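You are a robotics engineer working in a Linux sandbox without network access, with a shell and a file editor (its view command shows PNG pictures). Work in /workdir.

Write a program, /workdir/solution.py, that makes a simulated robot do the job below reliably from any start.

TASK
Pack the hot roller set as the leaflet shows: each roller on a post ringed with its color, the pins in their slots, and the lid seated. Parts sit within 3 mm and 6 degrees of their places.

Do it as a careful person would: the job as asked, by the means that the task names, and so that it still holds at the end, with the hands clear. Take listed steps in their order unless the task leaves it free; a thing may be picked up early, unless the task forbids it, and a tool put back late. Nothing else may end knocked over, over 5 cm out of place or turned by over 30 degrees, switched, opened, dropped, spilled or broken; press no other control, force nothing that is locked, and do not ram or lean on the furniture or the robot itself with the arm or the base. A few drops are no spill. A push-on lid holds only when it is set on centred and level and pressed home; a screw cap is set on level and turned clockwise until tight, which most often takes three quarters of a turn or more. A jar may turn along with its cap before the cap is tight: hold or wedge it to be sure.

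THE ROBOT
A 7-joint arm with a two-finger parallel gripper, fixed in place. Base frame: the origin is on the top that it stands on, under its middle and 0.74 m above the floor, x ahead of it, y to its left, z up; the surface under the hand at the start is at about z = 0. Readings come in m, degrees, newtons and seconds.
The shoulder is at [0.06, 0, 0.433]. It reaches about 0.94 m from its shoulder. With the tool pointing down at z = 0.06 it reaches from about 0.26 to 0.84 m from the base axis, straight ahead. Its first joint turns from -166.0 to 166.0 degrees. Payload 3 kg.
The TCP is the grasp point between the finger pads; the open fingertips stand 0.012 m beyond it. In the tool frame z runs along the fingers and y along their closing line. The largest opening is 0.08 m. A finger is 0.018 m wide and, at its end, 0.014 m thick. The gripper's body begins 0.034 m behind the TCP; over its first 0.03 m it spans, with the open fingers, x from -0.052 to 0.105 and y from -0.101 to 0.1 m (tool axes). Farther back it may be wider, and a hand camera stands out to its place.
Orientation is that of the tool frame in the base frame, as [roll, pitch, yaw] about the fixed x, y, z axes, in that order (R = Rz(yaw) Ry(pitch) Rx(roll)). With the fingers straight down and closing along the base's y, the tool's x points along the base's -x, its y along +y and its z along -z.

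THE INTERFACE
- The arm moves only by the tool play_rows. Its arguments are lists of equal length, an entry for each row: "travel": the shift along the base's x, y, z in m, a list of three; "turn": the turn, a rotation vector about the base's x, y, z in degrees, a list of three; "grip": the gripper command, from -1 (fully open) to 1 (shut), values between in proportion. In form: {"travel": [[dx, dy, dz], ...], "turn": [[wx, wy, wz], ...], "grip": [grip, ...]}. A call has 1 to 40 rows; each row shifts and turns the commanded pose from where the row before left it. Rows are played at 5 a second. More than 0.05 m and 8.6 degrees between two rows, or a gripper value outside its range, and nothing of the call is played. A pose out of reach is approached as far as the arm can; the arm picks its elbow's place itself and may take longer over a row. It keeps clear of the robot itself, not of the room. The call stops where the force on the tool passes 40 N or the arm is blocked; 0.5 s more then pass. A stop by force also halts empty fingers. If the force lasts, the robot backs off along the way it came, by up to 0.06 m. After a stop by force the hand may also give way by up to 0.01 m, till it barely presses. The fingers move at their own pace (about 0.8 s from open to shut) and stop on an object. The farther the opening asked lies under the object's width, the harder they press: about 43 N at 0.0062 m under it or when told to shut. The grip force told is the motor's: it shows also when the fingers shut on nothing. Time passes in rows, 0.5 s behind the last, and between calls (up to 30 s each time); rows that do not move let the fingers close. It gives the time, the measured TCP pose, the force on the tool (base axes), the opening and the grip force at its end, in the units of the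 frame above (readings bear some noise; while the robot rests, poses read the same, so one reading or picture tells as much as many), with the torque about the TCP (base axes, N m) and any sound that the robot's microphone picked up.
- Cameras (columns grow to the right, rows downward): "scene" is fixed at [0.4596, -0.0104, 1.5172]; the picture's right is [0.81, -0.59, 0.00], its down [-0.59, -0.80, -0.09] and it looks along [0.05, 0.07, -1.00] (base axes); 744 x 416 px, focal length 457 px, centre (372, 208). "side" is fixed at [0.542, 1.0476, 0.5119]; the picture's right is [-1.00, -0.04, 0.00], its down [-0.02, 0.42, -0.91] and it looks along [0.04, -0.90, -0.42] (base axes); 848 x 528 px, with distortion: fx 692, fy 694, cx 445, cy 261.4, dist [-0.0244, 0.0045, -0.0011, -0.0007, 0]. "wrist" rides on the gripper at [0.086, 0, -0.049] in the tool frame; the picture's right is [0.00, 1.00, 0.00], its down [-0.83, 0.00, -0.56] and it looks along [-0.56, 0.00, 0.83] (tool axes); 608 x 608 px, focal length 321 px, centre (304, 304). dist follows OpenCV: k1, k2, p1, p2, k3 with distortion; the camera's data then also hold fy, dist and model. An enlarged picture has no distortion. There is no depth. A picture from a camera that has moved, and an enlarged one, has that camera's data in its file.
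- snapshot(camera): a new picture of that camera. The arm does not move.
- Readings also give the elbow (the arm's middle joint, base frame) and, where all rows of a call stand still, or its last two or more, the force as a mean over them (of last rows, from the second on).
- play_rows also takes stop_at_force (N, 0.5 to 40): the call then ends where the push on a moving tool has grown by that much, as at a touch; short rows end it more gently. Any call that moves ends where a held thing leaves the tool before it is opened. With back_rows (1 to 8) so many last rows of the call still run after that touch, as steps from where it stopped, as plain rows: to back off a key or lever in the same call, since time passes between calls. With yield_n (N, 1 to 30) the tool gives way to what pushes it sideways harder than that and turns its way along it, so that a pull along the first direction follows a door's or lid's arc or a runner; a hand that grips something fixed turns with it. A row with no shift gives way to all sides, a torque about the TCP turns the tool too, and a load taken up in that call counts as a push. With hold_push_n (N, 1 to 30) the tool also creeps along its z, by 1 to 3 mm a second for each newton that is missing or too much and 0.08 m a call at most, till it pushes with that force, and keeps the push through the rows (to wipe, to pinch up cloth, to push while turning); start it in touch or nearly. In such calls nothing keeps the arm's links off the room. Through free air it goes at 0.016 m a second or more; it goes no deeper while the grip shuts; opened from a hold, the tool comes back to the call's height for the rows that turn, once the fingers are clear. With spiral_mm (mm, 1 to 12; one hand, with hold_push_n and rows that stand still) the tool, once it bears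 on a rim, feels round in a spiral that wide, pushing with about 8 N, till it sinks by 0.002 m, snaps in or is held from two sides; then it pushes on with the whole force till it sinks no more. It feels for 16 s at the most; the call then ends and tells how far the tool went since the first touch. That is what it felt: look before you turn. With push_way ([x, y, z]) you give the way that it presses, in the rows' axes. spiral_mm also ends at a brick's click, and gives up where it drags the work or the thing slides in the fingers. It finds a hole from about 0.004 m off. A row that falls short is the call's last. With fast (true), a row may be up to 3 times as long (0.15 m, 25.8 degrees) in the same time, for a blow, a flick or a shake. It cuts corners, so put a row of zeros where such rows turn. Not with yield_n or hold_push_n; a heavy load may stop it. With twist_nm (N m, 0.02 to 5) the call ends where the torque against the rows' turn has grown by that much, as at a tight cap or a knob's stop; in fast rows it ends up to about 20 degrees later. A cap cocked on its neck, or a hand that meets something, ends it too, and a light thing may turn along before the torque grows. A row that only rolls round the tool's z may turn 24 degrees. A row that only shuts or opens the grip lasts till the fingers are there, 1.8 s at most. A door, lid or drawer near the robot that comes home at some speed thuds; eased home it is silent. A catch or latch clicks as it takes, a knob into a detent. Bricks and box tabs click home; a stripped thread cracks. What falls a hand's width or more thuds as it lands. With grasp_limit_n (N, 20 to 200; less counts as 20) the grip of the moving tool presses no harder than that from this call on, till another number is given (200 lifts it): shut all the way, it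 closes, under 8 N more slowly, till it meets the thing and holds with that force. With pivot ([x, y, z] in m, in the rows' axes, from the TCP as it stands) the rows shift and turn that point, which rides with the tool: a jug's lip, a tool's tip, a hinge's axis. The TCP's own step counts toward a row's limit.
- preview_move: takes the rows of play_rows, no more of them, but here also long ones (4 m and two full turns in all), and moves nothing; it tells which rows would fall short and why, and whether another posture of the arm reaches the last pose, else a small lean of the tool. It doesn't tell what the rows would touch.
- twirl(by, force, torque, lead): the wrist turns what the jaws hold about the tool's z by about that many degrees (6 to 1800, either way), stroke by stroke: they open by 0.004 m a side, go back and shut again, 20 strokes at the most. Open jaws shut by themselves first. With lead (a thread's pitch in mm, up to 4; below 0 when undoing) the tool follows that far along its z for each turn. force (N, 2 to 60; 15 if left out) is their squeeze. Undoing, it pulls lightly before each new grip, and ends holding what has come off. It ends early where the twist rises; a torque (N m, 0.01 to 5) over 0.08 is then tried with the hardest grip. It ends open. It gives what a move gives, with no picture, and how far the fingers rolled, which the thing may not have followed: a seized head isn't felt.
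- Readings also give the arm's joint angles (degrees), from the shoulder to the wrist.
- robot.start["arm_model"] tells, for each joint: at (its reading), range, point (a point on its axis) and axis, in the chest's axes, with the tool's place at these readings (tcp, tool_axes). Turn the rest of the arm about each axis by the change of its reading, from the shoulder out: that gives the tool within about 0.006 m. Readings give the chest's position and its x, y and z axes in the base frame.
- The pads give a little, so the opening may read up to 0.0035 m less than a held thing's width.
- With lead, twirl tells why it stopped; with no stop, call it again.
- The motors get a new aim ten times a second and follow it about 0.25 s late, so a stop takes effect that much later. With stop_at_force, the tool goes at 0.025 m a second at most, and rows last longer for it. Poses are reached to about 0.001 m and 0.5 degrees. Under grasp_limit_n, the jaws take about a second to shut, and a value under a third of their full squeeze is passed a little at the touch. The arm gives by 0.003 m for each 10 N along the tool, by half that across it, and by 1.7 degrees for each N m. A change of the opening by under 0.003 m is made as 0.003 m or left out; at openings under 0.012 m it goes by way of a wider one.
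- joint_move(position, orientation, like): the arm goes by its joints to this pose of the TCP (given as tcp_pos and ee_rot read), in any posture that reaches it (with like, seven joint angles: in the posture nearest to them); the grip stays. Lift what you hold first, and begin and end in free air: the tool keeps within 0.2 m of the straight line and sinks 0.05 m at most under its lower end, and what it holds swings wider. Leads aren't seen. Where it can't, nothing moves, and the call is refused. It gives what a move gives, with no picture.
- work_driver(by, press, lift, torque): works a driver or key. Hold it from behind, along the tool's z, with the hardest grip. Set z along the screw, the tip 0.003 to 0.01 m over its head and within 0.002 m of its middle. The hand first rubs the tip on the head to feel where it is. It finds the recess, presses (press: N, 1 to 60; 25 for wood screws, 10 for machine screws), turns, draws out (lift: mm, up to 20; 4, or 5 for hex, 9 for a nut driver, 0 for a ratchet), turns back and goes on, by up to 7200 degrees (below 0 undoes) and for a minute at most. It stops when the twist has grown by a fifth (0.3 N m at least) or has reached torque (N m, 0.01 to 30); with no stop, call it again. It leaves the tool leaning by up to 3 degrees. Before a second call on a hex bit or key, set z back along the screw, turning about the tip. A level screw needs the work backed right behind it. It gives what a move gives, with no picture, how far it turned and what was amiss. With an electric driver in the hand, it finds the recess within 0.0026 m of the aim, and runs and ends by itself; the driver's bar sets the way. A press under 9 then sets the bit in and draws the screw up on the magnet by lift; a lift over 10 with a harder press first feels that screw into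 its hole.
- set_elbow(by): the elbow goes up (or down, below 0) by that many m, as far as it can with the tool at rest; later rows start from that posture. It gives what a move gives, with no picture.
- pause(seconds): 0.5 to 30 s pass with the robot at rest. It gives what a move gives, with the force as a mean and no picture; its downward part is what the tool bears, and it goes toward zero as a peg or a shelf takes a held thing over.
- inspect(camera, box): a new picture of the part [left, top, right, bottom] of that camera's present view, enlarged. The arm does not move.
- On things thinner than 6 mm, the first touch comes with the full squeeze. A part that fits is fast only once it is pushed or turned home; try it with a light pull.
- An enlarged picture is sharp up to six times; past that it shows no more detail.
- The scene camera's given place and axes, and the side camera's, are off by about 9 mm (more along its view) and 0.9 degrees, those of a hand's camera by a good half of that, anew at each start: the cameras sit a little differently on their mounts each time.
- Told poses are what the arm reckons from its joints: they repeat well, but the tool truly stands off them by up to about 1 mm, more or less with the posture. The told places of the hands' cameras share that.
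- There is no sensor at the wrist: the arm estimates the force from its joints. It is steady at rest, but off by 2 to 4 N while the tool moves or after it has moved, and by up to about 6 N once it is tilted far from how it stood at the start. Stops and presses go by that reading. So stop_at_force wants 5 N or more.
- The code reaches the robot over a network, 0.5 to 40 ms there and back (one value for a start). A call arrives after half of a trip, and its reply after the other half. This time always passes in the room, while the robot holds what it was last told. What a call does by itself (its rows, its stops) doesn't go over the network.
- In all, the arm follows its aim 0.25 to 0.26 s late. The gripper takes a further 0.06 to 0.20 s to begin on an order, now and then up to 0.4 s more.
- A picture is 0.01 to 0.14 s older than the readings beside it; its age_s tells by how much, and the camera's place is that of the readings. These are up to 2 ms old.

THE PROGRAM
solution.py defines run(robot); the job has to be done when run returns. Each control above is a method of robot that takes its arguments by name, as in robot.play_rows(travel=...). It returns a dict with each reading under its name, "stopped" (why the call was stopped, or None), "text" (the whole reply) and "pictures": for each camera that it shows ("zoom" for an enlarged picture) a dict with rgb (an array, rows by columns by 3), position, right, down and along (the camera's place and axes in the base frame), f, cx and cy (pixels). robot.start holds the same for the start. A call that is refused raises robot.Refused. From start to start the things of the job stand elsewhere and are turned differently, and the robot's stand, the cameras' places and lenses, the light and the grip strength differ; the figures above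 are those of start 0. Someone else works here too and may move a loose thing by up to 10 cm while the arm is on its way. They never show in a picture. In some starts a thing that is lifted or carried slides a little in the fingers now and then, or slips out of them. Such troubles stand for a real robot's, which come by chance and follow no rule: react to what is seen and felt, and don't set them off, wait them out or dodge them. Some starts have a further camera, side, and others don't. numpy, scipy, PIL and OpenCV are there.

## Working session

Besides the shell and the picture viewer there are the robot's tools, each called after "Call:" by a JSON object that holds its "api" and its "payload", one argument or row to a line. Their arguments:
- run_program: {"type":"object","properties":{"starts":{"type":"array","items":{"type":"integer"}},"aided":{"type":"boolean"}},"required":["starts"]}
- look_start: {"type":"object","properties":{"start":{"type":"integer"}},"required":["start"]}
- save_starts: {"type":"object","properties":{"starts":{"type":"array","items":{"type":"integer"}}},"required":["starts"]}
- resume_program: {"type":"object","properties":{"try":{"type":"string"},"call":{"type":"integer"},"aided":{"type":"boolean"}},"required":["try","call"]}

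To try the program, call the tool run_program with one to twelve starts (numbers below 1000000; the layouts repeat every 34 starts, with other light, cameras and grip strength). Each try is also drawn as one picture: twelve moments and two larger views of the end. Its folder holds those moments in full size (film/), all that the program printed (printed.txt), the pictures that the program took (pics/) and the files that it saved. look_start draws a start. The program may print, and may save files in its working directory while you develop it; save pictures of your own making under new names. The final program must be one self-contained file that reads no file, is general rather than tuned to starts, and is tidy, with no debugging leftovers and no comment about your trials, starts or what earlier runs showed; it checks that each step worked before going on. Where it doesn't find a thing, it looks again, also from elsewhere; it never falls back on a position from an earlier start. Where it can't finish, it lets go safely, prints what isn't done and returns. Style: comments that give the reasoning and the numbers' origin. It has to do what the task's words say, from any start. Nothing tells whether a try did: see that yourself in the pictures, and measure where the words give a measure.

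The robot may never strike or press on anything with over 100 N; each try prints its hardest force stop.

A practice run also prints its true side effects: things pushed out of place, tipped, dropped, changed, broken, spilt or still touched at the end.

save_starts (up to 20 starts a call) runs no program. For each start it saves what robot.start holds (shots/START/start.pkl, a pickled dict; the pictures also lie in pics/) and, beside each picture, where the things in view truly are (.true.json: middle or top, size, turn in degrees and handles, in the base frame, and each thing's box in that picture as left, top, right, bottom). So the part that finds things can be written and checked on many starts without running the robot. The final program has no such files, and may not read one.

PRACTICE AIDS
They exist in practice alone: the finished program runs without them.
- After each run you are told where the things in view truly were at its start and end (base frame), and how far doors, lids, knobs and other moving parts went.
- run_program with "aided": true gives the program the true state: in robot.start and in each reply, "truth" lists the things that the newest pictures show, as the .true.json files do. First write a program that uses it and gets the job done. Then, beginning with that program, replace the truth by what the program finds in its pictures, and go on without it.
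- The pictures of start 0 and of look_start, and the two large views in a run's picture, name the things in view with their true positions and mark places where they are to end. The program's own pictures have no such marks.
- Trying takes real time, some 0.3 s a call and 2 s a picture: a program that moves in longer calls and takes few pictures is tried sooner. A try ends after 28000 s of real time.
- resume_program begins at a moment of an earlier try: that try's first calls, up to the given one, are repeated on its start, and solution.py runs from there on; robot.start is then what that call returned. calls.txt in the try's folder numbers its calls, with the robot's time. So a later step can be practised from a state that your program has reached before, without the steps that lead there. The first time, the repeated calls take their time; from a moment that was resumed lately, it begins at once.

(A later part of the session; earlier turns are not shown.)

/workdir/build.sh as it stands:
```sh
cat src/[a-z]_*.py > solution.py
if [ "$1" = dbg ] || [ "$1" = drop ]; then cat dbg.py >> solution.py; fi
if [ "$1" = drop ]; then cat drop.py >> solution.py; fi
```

```bash
cd /workdir && cat dbg.py && sed -n 150,260p runs/029_start179/calls.txt
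```

```text
# ---- dev only
import time as _time, builtins as _bi
_T = {'truth': [], 'n': 0, 'pic': 0, 'job': None}
def _near(kind, p):
    c = [t for t in _T['truth'] if kind in t['name']]
    return min(c, key=lambda t: np.linalg.norm(np.array(t['centre']) - p), default=None)
def _err(kind, frame):
    c = apply(frame, (0, 0, {'lid': .0505, 'heater': .046}.get(kind, .031))); t = _near(kind, c)
    if t is None: return ''
    e = (c - t['centre']) * 1000
    y = '' if kind in ROLLER_RADIUS else ' yaw%.1f' % ((angles(frame)[0] - t['yaw'] + 90) % 180 - 90)
    return 'ERR(%.1f %.1f %.1f%s tilt %s)' % (*e, y, t['tilt'])
def log(s):
    _OUT.write('[%d p%d t%.0f] %s\n' % (_T['n'], _T['pic'], _T['job'].arm.reading['time_s'], s)); _OUT.flush()
def _wrap(cls, meth, after):
    f = getattr(cls, meth) if isinstance(cls, type) else cls[meth]
    def g(*a, **k):
        r = f(*a, **k); after(r, *a, **k); return r
    if isinstance(cls, type): setattr(cls, meth, g)
    else: cls[meth] = g
def _plan(p, pl, kind):
    if p is None: return log('plan NONE ' + ' '.join(str(np.round(x.frame[:2, 3], 3)) for x in pl.world.parts(kind)))
    log('plan %s%s m%.1f z%.3f %s w%.3f s%.4f pick r%.2f %s place r%.2f %s drop %.3f seat %s' % (p.part.kind, '*' * int(p.part.askew), p.merit, p.grasp.grip[2, 3], np.round(angles(p.grasp.grip)[:2]), p.grasp.width, p.grasp.slack, polar(p.pick[:3, 3])[0], np.round([wrist_turn(p.pick), angles(p.pick)[1]]), polar(p.place[:3, 3])[0], np.round([wrist_turn(p.place), angles(p.place)[1]]), p.drop, p.seat))
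_wrap(Planner, 'choose', _plan)
_wrap(Job, 'approach', lambda r, j, p: log('approach %s %s' % (r, _err(p.part.kind, p.part.frame))))
_wrap(Job, 'grip', lambda r, j, p: log('grip gap %.4f' % j.arm.gap))
_wrap(Job, 'calibrate', lambda r, j: log('calibrate share %.2f mount %s %s %s' % (_T['share'], np.round(j.camera.mount[:3] * 1000, 1), np.round(np.degrees(j.camera.mount[3:]), 2), _err('heater', j.world.heater))))
def _fit(r, views, shape, frame, *a, **k): _T['share'] = r[1]; _T['fit'] = r[0]; _T['moved'] = 1000 * apart(r[0], frame)
_wrap(globals(), 'fit', _fit)
_wrap(World, 'measure_heater', lambda r, w, *a: log('heater %s share %.2f moved %.1f %s' % (r, _T['share'], _T['moved'], _err('heater', _T['fit']))))
def _seated(r, w, views, i):
    k = SEATS[i][0]
    if k in ROLLER_RADIUS: return r or log('seated %d False' % i)
    log('seated %d %s share %.2f off %s %s' % (i, r, _T['share'], np.round(1000 * local(w.seat(i), _T['fit'][:3, 3]), 1), np.round(angles(np.linalg.inv(w.seat(i)) @ _T['fit']), 1)))
_wrap(World, 'is_seated', _seated)
_wrap(globals(), 'locate', lambda r, v, e, kind, near, h: log('locate %s near %s share %.2f -> %s' % (kind, np.round(near, 3), _T['share'], None if r is None else '%s axis %s %s' % (np.round(middle(kind, r), 3), np.round(r[:3, 2], 2), _err(kind, r)))))
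_wrap(World, 'adopt', lambda r, w, kind, f: log('adopt ' + ' '.join('%s%s %s' % (np.round(middle(kind, p.frame), 3), '*' * int(p.askew), np.round(p.frame[:3, 2], 2)) for p in w.parts(kind)[-1:]) + ' filled %d' % len(w.filled)))
_st = Job.straighten
def _stn(self):
    log('straighten %s' % self.arm.reading['joint angles']); _st(self)
Job.straighten = _stn
_seek = Job.seek
def _sk(self, kind, near):
    log('seek %s missing %d near %s' % (kind, self.world.missing(kind), None if near is None else np.round(near, 3))); return _seek(self, kind, near)
Job.seek = _sk
def _aim(r, j, p): _T['goal'] = r
_wrap(Job, 'aim', _aim)
def _mv(r, arm, goal, guarded=False):
    d = 1000 * np.linalg.norm(arm.hand[:3, 3] - goal[:3, 3])
    if d > 2 or r: log('move short %.1f guarded %s F %s %s' % (d, guarded, arm.reading['wrist_force'], 'STOP' if r else arm.reading['text'][:600].replace('\n', ' | ') if d > 5 else ''))
_wrap(Arm, 'move', _mv)
class _Spy:
    def __init__(s, r): s._r = r
    def __getattr__(s, k):
        f = getattr(s._r, k)
        if k in ('start', 'Refused'): return f
        def g(**kw):
            _T['n'] += 1
            o = f(**kw)
            if k == 'snapshot': _T['pic'] += 1; _T['truth'] = o.get('truth') or []
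            if isinstance(_T['truth'], dict): _T['truth'] = _T['truth'].get('things', [])
            if k == 'joint_move' or k == 'play_rows' and (abs(o['joint angles'][4]) > 120 or abs(o['joint angles'][2]) > 70): _OUT.write('   [%d] joints %s\n' % (_T['n'], o['joint angles']))
            if k == 'preview_move':
                if 'would fall short' in o: _OUT.write('   preview: %s\n' % str(o['would fall short'])[:150])
            elif (o.get('stopped') and 'as was asked' not in o['stopped']) or 'sound' in o['text']:
                _OUT.write('   [%d] %s stopped=%s %s\n' % (_T['n'], k, str(o.get('stopped'))[:70], [l for l in o['text'].split('\n') if 'sound' in l]))
            return o
        return g
_CTX = []
def _pic(v, self):
    w = self.world
    _CTX.append(dict(hand=v.hand, gap=v.gap, mount=self.camera.mount.copy(), white=self.camera.white, held=self.carried and self.carried.held, kind=self.kind, heater=w.heater, leaflet=w.leaflet, rack=w.rack, filled=set(w.filled), loose=[(p.kind, p.frame, p.askew) for p in w.loose], truth=_T['truth'], call=_T['n'], load=v.load))
    if self.carried is not None:
        p = self.carried
        t = _near(p.kind, apply(v.hand @ p.held, (0, 0, .031)))
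        if t:
            e = local(v.hand, t['centre']) - apply(p.held, (0, 0, .0505 if p.kind == 'lid' else .031))
            _OUT.write('   true in hand %s tilt %s gap %.4f\n' % (np.round(e * 1000, 1), t['tilt'], v.gap))
_wrap(Job, 'picture', _pic)
_wrap(Job, '__init__', lambda r, j, robot: _T.update(job=j))
_run = run
def print(*a):
    log('PRINT ' + ' '.join(str(x) for x in a)); _bi.print(*[str(x)[:90] for x in a])
def run(robot):
    global _OUT
    _OUT = open('log.txt', 'w'); t0 = _time.process_time()
    try: _run(_Spy(robot))
    except Exception:
        import traceback; _OUT.write(traceback.format_exc()); raise
    finally: _OUT.write('cpu %.0f sim %.0f\n' % (_time.process_time() - t0, _T['job'].arm.reading['time_s'])); _OUT.close(); import pickle; pickle.dump(_CTX, open('ctx.pkl', 'wb'))
150 201.5 s play_rows
151 203.4 s play_rows
152 204.3 s play_rows
153 204.4 s preview_move
154 207.7 s play_rows
155 207.7 s snapshot
156 208.7 s play_rows
157 211.9 s play_rows
158 212.8 s play_rows
159 213.9 s play_rows
160 213.9 s snapshot
161 216.8 s preview_move
162 216.8 s preview_move
163 217.7 s play_rows
164 217.7 s preview_move
165 221.2 s play_rows
166 221.2 s snapshot
167 222.2 s play_rows
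168 223.1 s play_rows
169 225.9 s play_rows
170 226.8 s play_rows
171 228.7 s play_rows
172 229.6 s play_rows
173 229.6 s preview_move
174 232.9 s play_rows
175 232.9 s snapshot
176 233.9 s play_rows
177 237.6 s play_rows
178 238.3 s play_rows
179 239.5 s play_rows
180 240.8 s play_rows
181 240.8 s snapshot
182 246.3 s preview_move
183 246.3 s preview_move
184 247.2 s play_rows
185 247.2 s preview_move
186 254.7 s play_rows
187 254.8 s snapshot
188 255.8 s play_rows
189 256.7 s play_rows
190 259.5 s play_rows
191 260.8 s play_rows
192 262.7 s play_rows
193 263.6 s play_rows
194 263.7 s preview_move
195 270.8 s play_rows
196 270.8 s snapshot
197 271.8 s play_rows
198 275.5 s play_rows
199 276.2 s play_rows
200 277.1 s play_rows
201 278.4 s play_rows
202 278.4 s snapshot
203 282.2 s preview_move
204 282.2 s preview_move
205 283.5 s play_rows
206 283.5 s preview_move
207 286.0 s play_rows
208 286.0 s snapshot
209 287.0 s play_rows
210 287.9 s play_rows
211 290.7 s play_rows
212 291.8 s play_rows
213 293.7 s play_rows
214 294.6 s play_rows
215 294.7 s preview_move
216 298.0 s play_rows
217 298.0 s snapshot
218 299.0 s play_rows
219 302.5 s play_rows
220 303.3 s play_rows
221 304.2 s play_rows
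222 305.5 s play_rows
223 305.5 s snapshot
224 305.6 s preview_move
225 308.5 s play_rows
226 308.5 s snapshot
227 310.9 s preview_move
228 311.0 s preview_move
229 311.9 s play_rows
230 311.9 s preview_move
231 316.8 s play_rows
232 316.8 s snapshot
233 318.6 s play_rows
234 319.6 s play_rows
235 322.3 s play_rows
236 323.2 s play_rows
237 324.1 s play_rows
238 326.1 s play_rows
239 327.0 s play_rows
240 327.0 s preview_move
241 334.8 s play_rows
242 334.8 s snapshot
243 335.7 s play_rows
244 338.6 s play_rows
245 339.5 s play_rows
246 340.6 s play_rows
247 340.6 s snapshot
248 342.4 s preview_move
249 342.4 s preview_move
250 343.6 s play_rows
251 343.6 s preview_move
252 343.6 s preview_move
253 350.5 s play_rows
254 352.6 s set_elbow
255 352.7 s snapshot
256 354.4 s play_rows
257 355.4 s play_rows
258 358.1 s play_rows
259 359.0 s play_rows
260 359.9 s play_rows
```

```bash
cd /workdir && wc -l src/*.py && cat src/f_job.py
```

```text
   211 src/a_geometry.py
   493 src/b_vision.py
   232 src/c_world.py
   228 src/d_motion.py
   364 src/e_plan.py
   483 src/f_job.py
  2011 total
# ---------------------------------------------------------------------------------------------
# The job

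# Radius and first bearing of the rounds of pictures; each shows the table from other places.
SWEEPS = ((0.31, 90), (0.36, 105), (0.42, 90))
# Shifts along and across the pads with which a part is lowered in turn, until it goes in. Posts
# and slots take a part from 2.5 mm off.
FEELING = ((0, 0), (0.002, 0), (-0.002, 0), (0, 0.002), (0, -0.002), (0.004, 0), (-0.004, 0))
PATIENCE = 16            # steps in a row that may pass without another part packed


def name(kind):
    return f'{kind} roller' if kind in ROLLER_RADIUS else kind


class Job:
    def __init__(self, robot):
        self.robot, self.arm, self.camera, self.world = robot, Arm(robot), Camera(), World()
        self.planner = Planner(self.world, self.arm)
        self.sweeps = itertools.cycle(SWEEPS)
        self.surveyed = False
        self.kind = None                     # the leaflet's step in hand
        self.carried = None                  # the plan, while its part is in the fingers
        self.doubt = None                    # a kind of part and a place, to be looked at first

    # -- moving and looking

    @property
    def bulk(self):
        return Bulk(self.arm.gap, self.carried)

    def route(self, goal):
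        ways = routes(self.arm.hand, goal, self.bulk, self.world.obstacles())
        return next((path for path in itertools.islice(ways, 8) if self.arm.can_follow(path)), None)

    def travel(self, goal, path=None):
        path = path or self.route(goal)
        if path is None:
            raise Setback('there is no free way for the arm')
        stopped = self.arm.follow(path)
        self.check_hold(stopped)
        self.arm.wary |= bool(stopped)
        if stopped or np.linalg.norm(self.arm.hand[:3, 3] - goal[:3, 3]) > 0.005:
            raise Setback('the arm did not arrive')
        self.arm.raise_elbow()

    def straighten(self):
        """A move by the joints swings wide, so it is begun above the leaflet's top if it can be."""
        bearing = float(polar(self.arm.hand[:3, 3])[1])
        self.planner.verdicts.clear()
        with contextlib.suppress(Setback):
            self.travel(pose(cartesian(0.45, bearing, 0.38), bearing))
        with contextlib.suppress(self.robot.Refused):
            self.arm.untwist(bearing)

    def go_over(self, point, height, turn=None, past=0.025):
        """Takes the camera above a point, as near to this height and wrist turn as there is room.

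        The camera looks down just behind the TCP, which therefore goes a little past the point.
        """
        turn = wrist_turn(self.arm.hand) if turn is None else turn
        radius, bearing = polar(point)
        bulk, obstacles = self.bulk, self.world.obstacles()

        def suits(hand):
            # The camera sees from straight down the hand to the fingertips, 50 degrees further on.
            ahead, aside, below = (local(hand, point) - CAMERA) * (1, 1, -1)
            return (0 < ahead < 1.1 * below and abs(aside) < 0.6 * below
                    and bulk.clearance(hand, obstacles) > 0.02)

        changes = itertools.product(range(-90, 181, 30), (0, 0.06, 0.12),
                                    (0, -0.08, -0.16, 0.05, 0.1, 0.15), (0, 25))
        changes = sorted(changes, key=lambda change: np.abs(
            np.subtract(change, (turn, 0, 0, 0)) / (30, 0.06, 0.06, 12)).sum())
        hands = (pose(cartesian(radius + outward, bearing, height + rise), bearing + option, tilt)
                 @ pose((past, 0, 0)) for option, rise, outward, tilt in changes)
        for hand in itertools.islice(filter(suits, hands), 16):
            path = self.route(hand)
            if path is not None:
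                return self.travel(hand, path)
        raise Setback('there is no place to look from')

    def picture(self):
        load = self.carried and apply(self.carried.held, body(self.carried.kind))
        picture = self.robot.snapshot(camera='wrist')['pictures']['wrist']
        return View(self.camera, picture, self.arm.hand, self.arm.gap, load)

    def look(self):
        view = self.picture()
        self.world.update(view)
        return view

    def sweep(self):
        """Pictures all round, from above the leaflet's top; each shows what the last one hid."""
        radius, end = next(self.sweeps)
        bearings = range(-end, end + 1, 30)
        for bearing in bearings[::-1] if polar(self.arm.hand[:3, 3])[1] > 0 else bearings:
            self.travel(pose(cartesian(radius, bearing, 0.38), bearing, 8))
            if self.arm.gap < MAX_GAP - 0.005:
                self.arm.set_gap(MAX_GAP)
            yield self.picture()

    # -- getting to know the table

    def survey(self):
        world = self.world
        self.arm.move(self.bulk.lifted(self.arm.hand, LEAFLET_HEIGHT + 0.1))
        views = list(self.sweep())
        self.camera.mount = np.zeros(6)
        self.camera.balance(views)
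        for view in views:
            view.develop()
        world.heater = find_heater(views, world.filled)
        world.leaflet = None if world.heater is None else find_leaflet(views, world.heater)
        if world.leaflet is None:
            raise Setback('the heater or the leaflet is not to be seen')
        self.calibrate()
        for view in views:
            view.develop()
        better = find_leaflet(views, world.heater)
        world.leaflet = world.leaflet if better is None else better
        for view in views:
            world.update(view)
        self.planner.table = list(zip(views, table_likeness(views, world.heater)))
        self.surveyed = True
        for kind in KINDS:                   # a part that wasn't seen might be run into
            if world.missing(kind) > 0:
                self.seek(kind, None)

    def calibrate(self):
        """A mount that is off makes the heater seem to move as the hand turns round it."""
        world, views = self.world, []
        for turn, along, height in ((-90, 0.05, 0.24), (0, -0.05, 0.2),
                                    (90, 0.05, 0.2), (180, -0.05, 0.24)):
            self.go_over(apply(world.heater, (along, 0, 0)), height, turn)
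            views.append(self.picture())
        world.heater, share = fit(views, heater_shape(world.filled), world.heater, ON_TABLE,
                                  reaches=(14, 10, 7, 5, 3, 2, 2), calibrate=True)
        if share < 0.75:
            raise Setback('the pictures of the heater do not agree')

    def find_heater_again(self):
        world = self.world
        for turn in (0, 90, -90):
            self.go_over(world.heater[:3, 3], 0.36, turn)
            view = self.picture()
            if world.measure_heater([view]):
                return
            guess = find_heater([view], world.filled)
            if guess is not None and world.measure_heater([view], guess):
                return
        raise Setback('the heater is not where it was')

    def search(self, near):
        """Pictures of ever more of the table: round a place, if one is given, then all over."""
        for height, turn in ((0.2, None), (0.28, 120), (0.28, 0)) if near is not None else ():
            self.go_over(near, height, turn)
            yield self.picture()
        yield from self.sweep()

    def seek(self, kind, near):
        """Looks for a part until one is found, or none is missing."""
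        world, examined = self.world, []
        wanted = max(world.missing(kind) - 1, 0)
        for view in self.search(near):
            world.update(view)
            for hint in world.hints(view, kind)[:2]:
                if (world.missing(kind) > wanted
                        and sum(np.linalg.norm(hint - old) < 0.04 for old in examined) < 2):
                    examined.append(hint)
                    with contextlib.suppress(Setback):
                        self.examine(kind, hint)
            if world.missing(kind) <= wanted:
                return
        raise Setback(f'a {name(kind)} is not to be seen')

    def examine(self, kind, point):
        """Measures a part in any attitude, in slanting views from four sides."""
        world, missing, views = self.world, self.world.missing(kind), []
        turns = (-90, 0, 90, 180)
        for turn in turns if wrist_turn(self.arm.hand) < 45 else turns[::-1]:
            self.go_over(point, 0.3 if kind == 'lid' else 0.2, turn, past=-0.05)
            views.append(self.look())
            if world.missing(kind) < missing:                # it simply stands there
                return
        if apart(pose(point), world.heater) < 0.25:          # the part may have struck it
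            world.measure_heater(views)
            # Or it is home. From one side, a bare post's tip can pass for a roller's dot.
            for seat in world.open_seats(kind):
                if sum(world.is_seated(views[:count], seat) for count in (1, 2, 3, 4)) > 2:
                    return world.filled.add(seat)
        evidence = [world.evidence(view, kind) for view in views]
        frame = locate(views, evidence, kind, point, world.heater)
        if frame is not None:
            world.adopt(kind, frame)

    def verify(self, seats):
        """Looks, from here and then from other sides, until each seat is seen to hold its part."""
        world, views = self.world, []
        for turn in (None, 0, 90, 180):
            point = np.mean([world.seat(seat)[:3, 3] for seat in seats], axis=0)
            if turn is not None:             # a slanting view shows a part that sits too high
                self.go_over(point, 0.3 if len(SEATS) - 1 in seats else 0.22, turn, past=-0.05)
            views.append(self.look())
            world.measure_heater(views[-2:])
            seats = [seat for seat in seats if not world.is_seated(views, seat)]
            if not seats:
                return
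        world.filled -= set(seats)
        kind = SEATS[seats[0]][0]
        self.doubt = kind, point
        raise Setback(f'a {name(kind)} is not seated')

    # -- one part

    def mistrust(self, part):
        """Has a part's place looked at again; one that is askew has to be measured anew."""
        self.doubt = part.kind, middle(part.kind, part.frame)
        if part.askew and part in self.world.loose:
            self.world.loose.remove(part)

    def approach(self, plan):
        """Brings the open hand over the part and measures it anew; False if the plan is void."""
        world, old = self.world, plan.part
        self.arm.set_gap(plan.grasp.view_gap)
        stood = world.slot(old) if old in world.racked() else old.frame
        self.travel(backed_off(plan.pick, HOVER))
        view = self.look()
        if old.askew:                        # it has just been measured, and from four sides
            return old in world.loose
        seen = [part for part in world.parts(old.kind) if part.seen_in is view]
        part = min(seen, key=lambda part: apart(part.frame, old.frame), default=None)
        if old in world.loose:
            world.loose.remove(old)
        if part is None or apart(part.frame, old.frame) > 0.01:
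            self.planner.mishaps.append(plan.pick)           # it may show better from elsewhere
            if world.missing(old.kind) > 0:
                self.mistrust(old)
            return False
        racked = world.racked()
        stands = world.slot(part) if part in racked else part.frame
        stands = min((stands @ turn for turn in symmetries(part.kind)),
                     key=lambda frame: turned(frame, stood))
        pick = stands @ np.linalg.inv(stood) @ plan.pick
        room = Bulk(plan.grasp.approach_gap).clearance(pick, world.obstacles(
            but=racked if part in racked else [part]))
        if turned(stands, stood) > 8 or room < 0:
            return False
        if plan.draws_rack:
            plan.place = pick @ np.linalg.inv(plan.pick) @ plan.place
        plan.part, plan.pick = part, pick
        return True

    def lower_round(self, plan):
        """Takes the open fingers down round the part; False if they come to bear on something."""
        arm, bulk, obstacles = self.arm, Bulk(plan.grasp.approach_gap), self.world.obstacles()
        # Two pins that lean together leave just a finger's thickness between them.
        entry = max((straddling(plan.pick, plan.part) @ pose((0, y, 0))
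                     for y in sorted(np.linspace(-0.0035, 0.0035, 15), key=abs)),
                    key=lambda hand: round(bulk.distance(hand, obstacles), 4))
        height = HOVER - 0.01
        for y in (0, 0.0015, -0.0015):
            goal = entry @ pose((0, y, 0))
            arm.move(backed_off(goal, height))
            arm.move(goal, TOUCH)
            height = arm.hand[2, 3] - goal[2, 3]
            if height < 0.003:
                if apart(goal, plan.pick) > 0.001:
                    arm.move(plan.pick, TOUCH)
                return True
            height += 0.008
            arm.move(backed_off(goal, height))
        return False

    def tip_away(self, plan):
        """Tips a pin away from one that it leans against, with the fingertips on its head."""
        arm, pin = self.arm, plan.part
        for other in self.world.racked():
            # Upright, the heads are 30 mm apart; a finger needs 21 mm, and some to spare.
            if other is not pin and apart(other.frame, pin.frame) < 0.026:
                side = -np.sign(local(straddling(plan.pick, pin), middle('pin', other.frame))[1])
                over = straddling(plan.pick, pin) @ pose((0, 0.003 * side, 0))
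                arm.set_gap(0)
                arm.move(raised(over, 0.022))
                arm.move(over, TOUCH)
                # The arm gives by 1.5 mm under 5 N, which is enough to drag the head along.
                arm.move(raised(arm.hand, -0.0015) @ pose((0, 0.01 * side, 0)), 2 * TOUCH)
                return

    def grip(self, plan):
        arm, part = self.arm, plan.part
        arm.set_gap(plan.grasp.approach_gap)
        if self.lower_round(plan):
            arm.set_gap(0)
            if abs(arm.gap - plan.grasp.width) < 0.004:      # the pads give by up to 0.0035
                return
            arm.set_gap(max(arm.gap + 0.006, plan.grasp.approach_gap))
        elif part in self.world.racked():
            self.tip_away(plan)
        arm.move(backed_off(arm.hand, plan.pick[2, 3] + HOVER - arm.hand[2, 3]), TOUCH)
        self.mistrust(part)
        raise Setback(f'the fingers did not get hold of the {name(part.kind)}')

    def check_hold(self, stopped=None):
        """Makes sure that the carried part, if any, is still between the fingers."""
        if self.carried is None:
            return
        if stopped:                          # the fingers may not have closed on nothing yet
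            self.arm.set_gap(0)
        if self.arm.gap < 0.002:
            kind, self.carried = self.carried.kind, None
            self.doubt = kind, self.arm.hand[:3, 3]
            self.arm.wait(3)                 # for it to come to rest
            raise Setback(f'the {name(kind)} slipped out of the fingers')

    def draw_rack(self, plan):
        """Slides the rack along by the pin that is in the fingers."""
        arm, world = self.arm, self.world
        self.planner.drawn_from.append(world.rack)
        # Off the slot's floor the pin doesn't press the rack onto the table. The 30 rows start
        # and end softly, or the other pins would be shaken against each other.
        start, way = raised(plan.pick, 0.004), (plan.place - plan.pick)[:3, 3]
        lead = angles(plan.place @ np.linalg.inv(plan.pick))[0]
        arm.move(start)
        arm.follow([pose(way * share) @ swivelled(start, lead * share)
                    for share in np.sin(np.linspace(0, np.pi / 2, 30)) ** 2], 2 * TOUCH)
        arm.move(raised(arm.hand, -0.003))
        shift = pose(np.append((arm.hand - plan.pick)[:2, 3], 0))
        world.rack = shift @ world.rack
        for pin in world.racked():
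            pin.frame, pin.distance = shift @ pin.frame, np.inf
        arm.set_gap(plan.grasp.release_gap)
        arm.move(backed_off(arm.hand, HOVER))
        self.doubt = 'pin', world.rack[:3, 3]

    def lift(self, plan):
        self.world.loose.remove(plan.part)
        self.carried = plan
        # Slowly at first, so that the part slides off whatever it touches.
        self.check_hold(self.arm.move(raised(plan.pick, 0.03), TOUCH))
        self.check_hold(self.arm.move(raised(plan.pick, HOVER)))

    def aim(self, plan):
        """Looks at the part's place from straight above it; gives the hand's goal."""
        world, goal = self.world, plan.place
        if plan.seat is None:
            self.travel(self.bulk.lifted(goal, HOVER))
            self.look()
            if self.bulk.distance(goal, world.obstacles()) < 0:
                raise Setback('the place is not free')
            return goal
        over_heater = np.linalg.inv(world.heater) @ goal
        self.travel(self.bulk.lifted(goal, CRUISE))
        if not world.measure_heater([self.picture()]):
            self.find_heater_again()
        goal = plan.place = world.heater @ over_heater
        if apart(goal, self.arm.hand) > 0.01 or turned(goal, self.arm.hand) > 8:
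            self.travel(self.bulk.lifted(goal, CRUISE))
            world.measure_heater([self.picture()])
            goal = plan.place = world.heater @ over_heater
        if Bulk(plan.grasp.width).clearance(raised(goal, plan.drop), world.obstacles()) < -0.002:
            raise Setback('there is no room for the hand at the seat')
        return goal

    def put(self, plan):
        """Lowers the part under a force limit; where it meets an edge, tries again close by."""
        arm, kind = self.arm, plan.kind
        # It may have slid down in the fingers by 5 mm. A touch higher up than this is a miss.
        limit = 0.012
        if plan.seat is not None and kind != 'lid':
            limit = ENGAGEMENT[kind] - (0.005 if kind == 'pin' else 0.016)
        for x, y in FEELING:
            goal = self.aim(plan)
            goal = pose(apply(pose(yaw=angles(goal)[0]), (x, y, 0))) @ goal
            self.check_hold(arm.move(raised(goal, arm.hand[2, 3] - goal[2, 3] - 0.005)))
            # The arm gives by 3 mm under 10 N, which presses the lid home.
            press = 0.003 if kind == 'lid' else 0.001
            self.check_hold(arm.move(raised(goal, plan.drop - press), TOUCH))
            if arm.hand[2, 3] - goal[2, 3] < limit:
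                return self.let_go()
            self.check_hold(arm.move(raised(arm.hand, 0.02)))
        raise Setback(f'the {name(kind)} does not go into its place')

    def let_go(self):
        plan, self.carried = self.carried, None
        self.arm.set_gap(plan.grasp.release_gap)
        self.doubt = plan.kind, middle(plan.kind, self.arm.hand @ plan.held)
        self.arm.move(backed_off(self.arm.hand, HOVER + 0.01 - plan.drop))

    def put_back(self):
        """Sets the carried part down: aside, where it came from or, failing that, right here."""
        arm, pick, aside = self.arm, self.carried.pick, self.planner.aside(self.carried)
        if aside is not None:
            self.carried = aside
            with contextlib.suppress(Setback):
                return self.put(aside)
        if self.carried is not None:
            with contextlib.suppress(Setback):
                self.travel(raised(pick, HOVER))
        if self.carried is not None:
            arm.move(raised(arm.hand, pick[2, 3] - arm.hand[2, 3]), TOUCH)
            self.let_go()

    def handle(self, plan):
        if not self.approach(plan):
            return
        self.grip(plan)
        if plan.draws_rack:
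            return self.draw_rack(plan)
        self.lift(plan)
        self.put(plan)
        if plan.seat is not None:
            self.world.filled.add(plan.seat)
            self.doubt, self.arm.wary, self.planner.mishaps = None, False, []
            self.verify([plan.seat])

    # -- the whole of it

    def begin(self, kind):
        """What is due before a step of the leaflet."""
        world = self.world
        if kind == 'pin' and world.parts(kind):              # seen from afar, they can't be parted
            self.doubt = kind, np.mean([pin.frame[:3, 3] for pin in world.parts(kind)], axis=0)
        if kind == 'lid':                                    # nothing can be mended under it
            self.go_over(world.heater[:3, 3], 0.22, past=-0.05)
            self.verify(sorted(world.filled))
        self.kind = kind

    def step(self):
        """Does the next thing that the state of the table calls for."""
        world = self.world
        if not self.surveyed:
            return self.survey()
        if self.carried is not None:
            return self.put_back()
        if self.arm.twisted:
            self.straighten()
        kind = next(filter(world.open_seats, KINDS))
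        if kind != self.kind:
            self.begin(kind)
        if self.doubt is not None or not world.parts(kind):
            doubt, self.doubt = self.doubt or (kind, None), None
            return self.seek(*doubt)
        plan = self.planner.choose(kind)
        if plan is None:
            self.mistrust(max(world.parts(kind), key=lambda part: (part.askew, part.distance)))
            raise Setback(f'no grip leaves room for the {name(kind)}')
        try:
            self.handle(plan)
        except Setback:
            self.planner.mishaps += [plan.pick, plan.place]
            raise

    def pack(self):
        most = idle = 0
        while len(self.world.filled) < len(SEATS) and idle < PATIENCE:
            try:
                self.step()
            except (Setback, self.robot.Refused) as trouble:
                print(f'Setback: {trouble}.')
            except (ValueError, cv2.error) as trouble:       # the next pictures may serve better
                print(f'Setback: a measurement gave no result ({trouble}).')
            idle = 0 if len(self.world.filled) > most else idle + 1
            most = max(most, len(self.world.filled))

    def wind_up(self):
        """Leaves the hand empty and clear of everything, and says how far the job got."""
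        with contextlib.suppress(Setback, self.robot.Refused):
            if self.carried is not None:
                self.put_back()
            self.arm.move(self.bulk.lifted(self.arm.hand, CRUISE + HOVER), TOUCH)
        left = [f'{len(self.world.open_seats(kind))} x {name(kind)}'
                for kind in filter(self.world.open_seats, KINDS)]
        print(f'Not done; still to be packed: {", ".join(left)}.' if left
              else 'Done: all rollers and pins are packed and the lid is seated.')


def run(robot):
    job = Job(robot)
    try:
        job.pack()
    finally:
        job.wind_up()
```

```bash
cd /workdir && sh build.sh dbg && sed -n 260,300p runs/029_start179/calls.txt && cat src/d_motion.py
```

```text
260 359.9 s play_rows
261 361.8 s play_rows
262 362.8 s play_rows
263 362.8 s preview_move
264 372.2 s play_rows
265 372.9 s play_rows
266 372.9 s snapshot
267 373.9 s play_rows
268 376.7 s play_rows
269 378.1 s play_rows
270 379.3 s play_rows
271 379.3 s snapshot
272 379.4 s preview_move
273 381.7 s play_rows
274 383.2 s set_elbow
275 388.1 s joint_move
276 389.1 s preview_move
277 389.1 s preview_move
278 390.2 s play_rows
279 390.3 s preview_move
280 395.8 s play_rows
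281 395.8 s snapshot
282 397.4 s play_rows
283 398.4 s play_rows
284 401.1 s play_rows
285 402.0 s play_rows
286 402.9 s play_rows
287 404.9 s play_rows
288 405.8 s play_rows
289 405.8 s preview_move
290 412.9 s play_rows
291 412.9 s snapshot
292 413.9 s play_rows
293 416.8 s play_rows
294 418.2 s play_rows
295 419.3 s play_rows
296 419.3 s snapshot
297 420.3 s preview_move
298 420.3 s preview_move
299 421.5 s play_rows
300 421.5 s preview_move
# ---------------------------------------------------------------------------------------------
# Where the hand can go

HOVER = 0.06             # above a grip: the camera sees the part there, clear of the fingertips
CRUISE = 0.12            # nothing loose is higher than 0.111, so hand and load travel above this
INNER = 0.33             # at this radius the hand can turn freely beside the arm's foot
WRIST_TURN = (-105, 195)                     # hand's yaw less its bearing: joint 7, with a margin
TOUCH = 10               # N: well over the force reading's drift of 2 to 4 N


def wrist_turn(hand):
    """The hand's yaw less its bearing, counted without a jump inside the range of joint 7."""
    return (angles(hand)[0] - polar(hand[:3, 3])[1] + 135) % 360 - 135


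def backed_off(hand, distance):
    """As nearly straight above as the hand can go while its pads stay in their planes."""
    up = (0, 0, 1) - hand[2, 1] * hand[:3, 1]
    return pose(distance * up / np.linalg.norm(up)) @ hand


def arm_line(hand):
    """Joint 7, joint 6, the forearm's end and the raised elbow; None if out of reach."""
    up = hand[:3, 2]
    top = hand[:3, 3] + WRIST_HEIGHT * up
    across = (SHOULDER - top) - (SHOULDER - top) @ up * up
    across /= np.linalg.norm(across) + 1e-9
    wrist = top + WRIST_OFFSET * across
    span = np.linalg.norm(wrist - SHOULDER)
    turn = (np.degrees(np.arctan2(across @ hand[:3, 1], -across @ hand[:3, 0])) + 135) % 360 - 135
    # Joint 4 folds the arm to a span of 0.2125; asked for less, the arm turns its wrist over.
    if not (0.215 < span < UPPER_ARM + FOREARM - 0.0015 and WRIST_TURN[0] <= turn <= WRIST_TURN[1]):
        return None
    line = (wrist - SHOULDER) / span
    along = (UPPER_ARM ** 2 - FOREARM ** 2 + span ** 2) / (2 * span)
    rise = np.array([0, 0, 1]) - line[2] * line
    rise *= np.sqrt(UPPER_ARM ** 2 - along ** 2) / np.linalg.norm(rise)
    return top, wrist, wrist + FOREARM_BEND * np.cross(across, up), SHOULDER + along * line + rise


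def wrist_bend(hand):
    """Joint 6, which ends at -33. Joint 5's axis is 12 degrees off the line of the forearm."""
    top, wrist, _, elbow = arm_line(hand)
    back = (elbow - wrist) / FOREARM
    return np.degrees(np.arctan2(back @ (wrist - top) / WRIST_OFFSET, back @ hand[:3, 2])) - 12


class Bulk:
    """The room that the hand takes up at some opening, and the part of a plan if it carries one."""

    def __init__(self, gap, carried=None):
        self.groups = [(np.eye(4), np.array(finger_boxes(gap) + list(HAND_BODY), float))]
        if carried is not None:
            points = solid(carried.kind)
            self.groups.append((carried.held, np.stack([points.min(0), points.max(0)], 1)[None]))

    def lowest(self, hand):
        return min((apply(hand @ frame, boxes.mean(2))[:, 2]
                    - np.ptp(boxes, axis=2) / 2 @ np.abs((hand @ frame)[2, :3])).min()
                   for frame, boxes in self.groups)

    def lifted(self, hand, floor):
        """The pose straight above at which nothing hangs lower than floor."""
        return raised(hand, max(0, floor - self.lowest(hand)))

    def distance(self, hand, points):
        """From the nearest of these points, up to 0.03."""
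        room = 0.03
        for frame, boxes in self.groups:
            spots = local(hand @ frame, points)
            near = (spots > boxes[..., 0].min(0) - room) & (spots < boxes[..., 1].max(0) + room)
            room = box_distance(boxes, spots[near.all(1)]).min(initial=room)
        return room

    def clearance(self, hand, obstacles):
        """The least room round hand, load and forearm, up to 0.03; -1 if out of reach."""
        line = arm_line(hand)
        if line is None:
            return -1.0
        lowest = self.lowest(hand)
        room = min(lowest, self.distance(hand, obstacles[obstacles[:, 2] > lowest - 0.03]))
        links = np.vstack([np.linspace(*line[:2], 3), np.linspace(*line[2:], 10)])
        underside = links[:, 2].min() - LINK_RADIUS
        high = obstacles[obstacles[:, 2] > underside - 0.03]
        high = high[polar(high.T)[0] > 0.2]  # the arm keeps its links clear of its own foot
        return min(room, underside, cdist(links, high).min(initial=1) - LINK_RADIUS)


def leg(start, goal):
    """Poses from start to goal, a row apart, on a straight line that bends round the arm's foot.

    A straight line between two places on the table can't meet a wall, as an arc could.
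    """
    def coordinates(hand):
        return np.array([*polar(hand[:3, 3]), hand[2, 3], wrist_turn(hand), *angles(hand)[1:]])

    first, last = coordinates(start), coordinates(goal)
    share = np.linspace(0, 1, 200)
    radius, bearing, z, turn, tilt, roll = (first + np.outer(share, last - first)).T
    sweep = np.radians(np.clip(abs(last[1] - first[1]), 0.01, 170))
    chord = first[0] * last[0] * np.sin(sweep) / (first[0] * np.sin(share * sweep)
                                                  + last[0] * np.sin((1 - share) * sweep))
    radius = np.maximum(chord, np.interp(share, (0, 1), np.minimum((first[0], last[0]), INNER)))
    places = cartesian(radius, bearing, z).T
    turns = np.c_[bearing + turn, tilt, roll]
    # A row may be 0.05 m and 8.6 degrees long; these steps stay well under that.
    effort = np.maximum(np.linalg.norm(np.diff(places, axis=0), axis=1) / 0.035,
                        np.abs(np.diff(turns, axis=0)).sum(1) / 7.5) + 1e-9
    effort = np.append(0, np.cumsum(effort))
    stations = np.linspace(0, effort[-1], int(effort[-1]) + 2)[1:]
    rows = np.stack([np.interp(stations, effort, column) for column in np.c_[places, turns].T], 1)
    return [pose(row[:3], *row[3:]) for row in rows]


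def routes(start, goal, bulk, obstacles):
    """Ways from start to goal with room for the hand and its load, the most direct first.

    Each rises straight up, crosses over at some height and radius, and comes straight down.
    """
    def crossing(hand, height, outer, upright):
        via = bulk.lifted(pose(hand[:3, 3], angles(hand)[0]) if upright else hand, height)
        radius, bearing = polar(via[:3, 3])
        via[:3, 3] = cartesian(np.clip(radius, INNER * (outer < 1), outer), bearing, via[2, 3])
        return via

    def risen(hand, floor):                  # beside its foot the arm can't fold far enough
        tops = (bulk.lifted(hand, level) for level in np.linspace(floor, 0, 13))
        return next((top for top in tops if arm_line(top) is not None), hand)

    def through(*stops):
        return [hand for a, b in zip(stops, stops[1:]) if not np.allclose(a, b, atol=1e-5)
                for hand in leg(a, b)]

    if apart(start, goal) < 0.02 and turned(start, goal) < 12:
        yield leg(start, goal)
    # A steep hand may have no room to rise, or have to right itself on the way.
    for floor, upright in itertools.product((CRUISE, 0), (False, True)):
        first, last = risen(start, floor), risen(goal, floor)
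        ends = min(bulk.clearance(hand, obstacles) for hand in (first, last))
        needed = np.clip(ends - 0.003, -0.002, 0.012)
        for rise, outer in itertools.product((0.015, 0.06, 0.11, 0.17), (1, 0.65, 0.5, INNER)):
            across = through(first, crossing(start, CRUISE + rise, outer, upright),
                             crossing(goal, CRUISE + rise, outer, upright), last)
            if all(bulk.clearance(hand, obstacles) >= needed for hand in across):
                yield through(start, first) + across + through(last, goal) + [goal]


class Setback(Exception):
    """A step went wrong in a way that another look and another try may mend."""


class Arm:
    """The robot's controls, in poses of the hand."""

    SQUEEZE = 30         # N: firm for parts of a few grams, and shuts the jaws gently

    def __init__(self, robot):
        self.robot, self.reading = robot, robot.start
        self.grip = 1 - 2 * min(self.gap / MAX_GAP, 1)
        self.wary = False                    # after a bump: every move is slow and ends at a touch

    @property
    def hand(self):
        frame = pose(self.reading['tcp_pos'], *self.reading['ee_rot'][::-1])
        frame[:3, :3] = frame[:3, :3] @ TOOL_TO_HAND
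        return frame

    @property
    def gap(self):
        return self.reading['finger_gap']

    def rows(self, path):
        steps = list(zip([self.hand] + path, path))
        turns = Rotation.from_matrix([b[:3, :3] @ a[:3, :3].T for a, b in steps])
        return {'travel': [(b[:3, 3] - a[:3, 3]).tolist() for a, b in steps],
                'turn': turns.as_rotvec(degrees=True).tolist(), 'grip': [self.grip] * len(steps)}

    def can_follow(self, path):
        outline = path[::-1][::len(path) // 39 + 1][::-1]
        try:
            return 'would fall short' not in self.robot.preview_move(**self.rows(outline))
        except self.robot.Refused:           # longer than a preview may be
            return False

    def follow(self, path, force=None):
        """Plays a path, and a row at rest so that the readings settle; gives why it stopped.

        With a force to stop at, the arm goes slowly.
        """
        limit = {'stop_at_force': force or 2 * TOUCH} if force or self.wary else {}
        rows = self.rows(path + path[-1:])
        for first in range(0, len(path) + 1, 40):
            piece = {name: values[first:first + 40] for name, values in rows.items()}
            self.reading = self.robot.play_rows(**piece, **limit)
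            if self.reading['stopped']:
                return self.reading['stopped']
        return None

    def move(self, goal, force=None):
        return self.follow(leg(self.hand, goal), force)

    def set_gap(self, gap):
        self.grip = 1 - 2 * min(gap / MAX_GAP, 1)
        self.reading = self.robot.play_rows(travel=[[0, 0, 0]], turn=[[0, 0, 0]], grip=[self.grip],
                                            grasp_limit_n=self.SQUEEZE)

    def wait(self, seconds):
        self.reading = self.robot.pause(seconds=seconds)

    @property
    def twisted(self):
        """Rows let the joints drift: joint 3 swings the elbow out, joint 5 turns the wrist over."""
        return (np.abs(self.reading['joint angles'])[[2, 4]] > (60, 90)).any()

    def untwist(self, bearing):
        """Goes by the joints to a posture with the elbow up and the wrist straight."""
        self.reading = self.robot.joint_move(
            position=cartesian(0.45, bearing, 0.38).tolist(), orientation=[180, 0, bearing - 180],
            like=[bearing, -12, 0, 140, 0, 52, 0])

    def raise_elbow(self):
        """The elbow sags sideways on long swings; the reach is reckoned with it up."""
        line = arm_line(self.hand)
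        sag = 0 if line is None else float(line[-1][2] - self.reading['elbow'][2])
        if sag > 0.012:
            self.reading = self.robot.set_elbow(by=sag)
```

Call:
{"api": "run_program", "payload": {
  "starts": [179,180],
  "aided": true
}}

```text
start 179: the program ran to its end; ended at 526 s after 374 calls; force stops 0; side effects: none; picture: runs/030_start179/film.png
truly, at the start (base frame, m): roller heater middle [0.379, 0.023, 0.046], turned -51.0 degrees; jumbo roller middle [0.774, -0.263, 0.031], turned -73.0 degrees; jumbo roller middle [0.726, -0.049, 0.031], turned -106.0 degrees; jumbo roller middle [0.733, -0.162, 0.031], turned 174.0 degrees; jumbo roller middle [0.505, -0.171, 0.031], turned 131.0 degrees; large roller middle [0.573, -0.133, 0.031], turned 170.0 degrees; large roller middle [0.543, -0.385, 0.031], turned 78.0 degrees; large roller middle [0.527, 0.115, 0.031], turned -138.0 degrees; small roller middle [0.574, 0.038, 0.031], turned -6.0 degrees; small roller middle [0.458, 0.152, 0.031], turned -11.0 degrees; roller pin middle [0.223, 0.219, 0.035], turned -30.0 degrees; roller pin middle [0.238, 0.245, 0.035], turned -30.0 degrees; roller pin middle [0.253, 0.271, 0.035], turned -30.0 degrees; roller pin middle [0.266, 0.294, 0.035], turned -30.0 degrees; roller pin middle [0.281, 0.32, 0.035], turned -30.0 degrees; roller lid middle [0.078, 0.424, 0.051], turned 141.0 degrees
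truly, at the end (base frame, m): roller heater middle [0.379, 0.023, 0.046], turned -51.0 degrees; jumbo roller middle [0.403, 0.044, 0.077], turned -34.0 degrees; jumbo roller middle [0.368, 0.087, 0.077], turned -127.0 degrees; jumbo roller middle [0.438, 0.002, 0.077], turned 168.0 degrees; jumbo roller middle [0.333, 0.129, 0.077], turned -144.0 degrees; large roller middle [0.339, 0.017, 0.077], turned 149.0 degrees; large roller middle [0.309, 0.054, 0.077], turned 87.0 degrees; large roller middle [0.279, 0.09, 0.077], turned -175.0 degrees; small roller middle [0.367, -0.017, 0.077], turned -58.0 degrees; small roller middle [0.393, -0.048, 0.077], turned 149.0 degrees; roller pin middle [0.414, -0.093, 0.08], turned 129.0 degrees; roller pin middle [0.452, -0.063, 0.08], turned 129.0 degrees; roller pin middle [0.433, -0.078, 0.08], turned 129.0 degrees; roller pin middle [0.47, -0.048, 0.08], turned 129.0 degrees; roller pin middle [0.489, -0.033, 0.08], turned 129.0 degrees; roller lid middle [0.38, 0.024, 0.09], turned -51.0 degrees
Done: all rollers and pins are packed and the lid is seated.

start 180: the program ran to its end; ended at 87 s after 204 calls; force stops 0; side effects: none; picture: runs/030_start180/film.png
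truly, at the start (base frame, m): roller heater middle [0.217, 0.521, 0.046], turned 179.0 degrees; jumbo roller middle [0.198, 0.195, 0.031], turned 4.0 degrees; jumbo roller middle [0.313, 0.148, 0.031], turned 95.0 degrees; jumbo roller middle [0.301, 0.278, 0.031], turned -108.0 degrees; jumbo roller middle [0.225, -0.031, 0.031], turned 67.0 degrees; large roller middle [0.056, 0.356, 0.031], turned 13.0 degrees; large roller middle [0.292, 0.207, 0.031], turned 62.0 degrees; large roller middle [0.355, 0.07, 0.031], turned 101.0 degrees; small roller middle [0.385, 0.351, 0.031], turned 87.0 degrees; small roller middle [0.427, -0.025, 0.031], turned -154.0 degrees; roller pin middle [0.11, 0.668, 0.035], turned -82.0 degrees; roller pin middle [0.14, 0.672, 0.035], turned -82.0 degrees; roller pin middle [0.169, 0.676, 0.035], turned -82.0 degrees; roller pin middle [0.196, 0.68, 0.035], turned -82.0 degrees; roller pin middle [0.226, 0.684, 0.035], turned -82.0 degrees; roller lid middle [0.221, 0.836, 0.051], turned -3.0 degrees
truly, at the end (base frame, m): roller heater middle [0.217, 0.521, 0.046], turned 179.0 degrees; jumbo roller middle [0.198, 0.195, 0.031], turned 4.0 degrees; jumbo roller middle [0.313, 0.148, 0.031], turned 95.0 degrees; jumbo roller middle [0.301, 0.278, 0.031], turned -108.0 degrees; jumbo roller middle [0.225, -0.031, 0.031], turned 67.0 degrees; large roller middle [0.056, 0.356, 0.031], turned 13.0 degrees; large roller middle [0.292, 0.207, 0.031], turned 62.0 degrees; large roller middle [0.355, 0.07, 0.031], turned 101.0 degrees; small roller middle [0.385, 0.351, 0.031], turned 87.0 degrees; small roller middle [0.427, -0.025, 0.031], turned -154.0 degrees; roller pin middle [0.11, 0.668, 0.035], turned -82.0 degrees;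 roller pin middle [0.14, 0.672, 0.035], turned -82.0 degrees; roller pin middle [0.169, 0.676, 0.035], turned -82.0 degrees; roller pin middle [0.196, 0.68, 0.035], turned -82.0 degrees; roller pin middle [0.226, 0.684, 0.035], turned -82.0 degrees; roller lid middle [0.221, 0.836, 0.051], turned -3.0 degrees
Setback: the pictures of the heater do not agree.
Setback: there is no free way for the arm.
Setback: there is no free way for the arm.
Setback: there is no free way for the arm.
Setback: there is no free way for the arm.
Setback: there is no free way for the arm.
Setback: there is no free way for the arm.
Setback: there is no free way for the arm.
Setback: there is no free way for the arm.
Setback: there is no free way for the arm.
Setback: there is no free way for the arm.
Setback: there is no free way for the arm.
Setback: there is no free way for the arm.
Setback: there is no free way for the arm.
Setback: there is no free way for the arm.
Setback: there is no free way for the arm.
Not done; still to be packed: 4 x jumbo roller, 3 x large roller, 2 x small roller, 5 x pi
```

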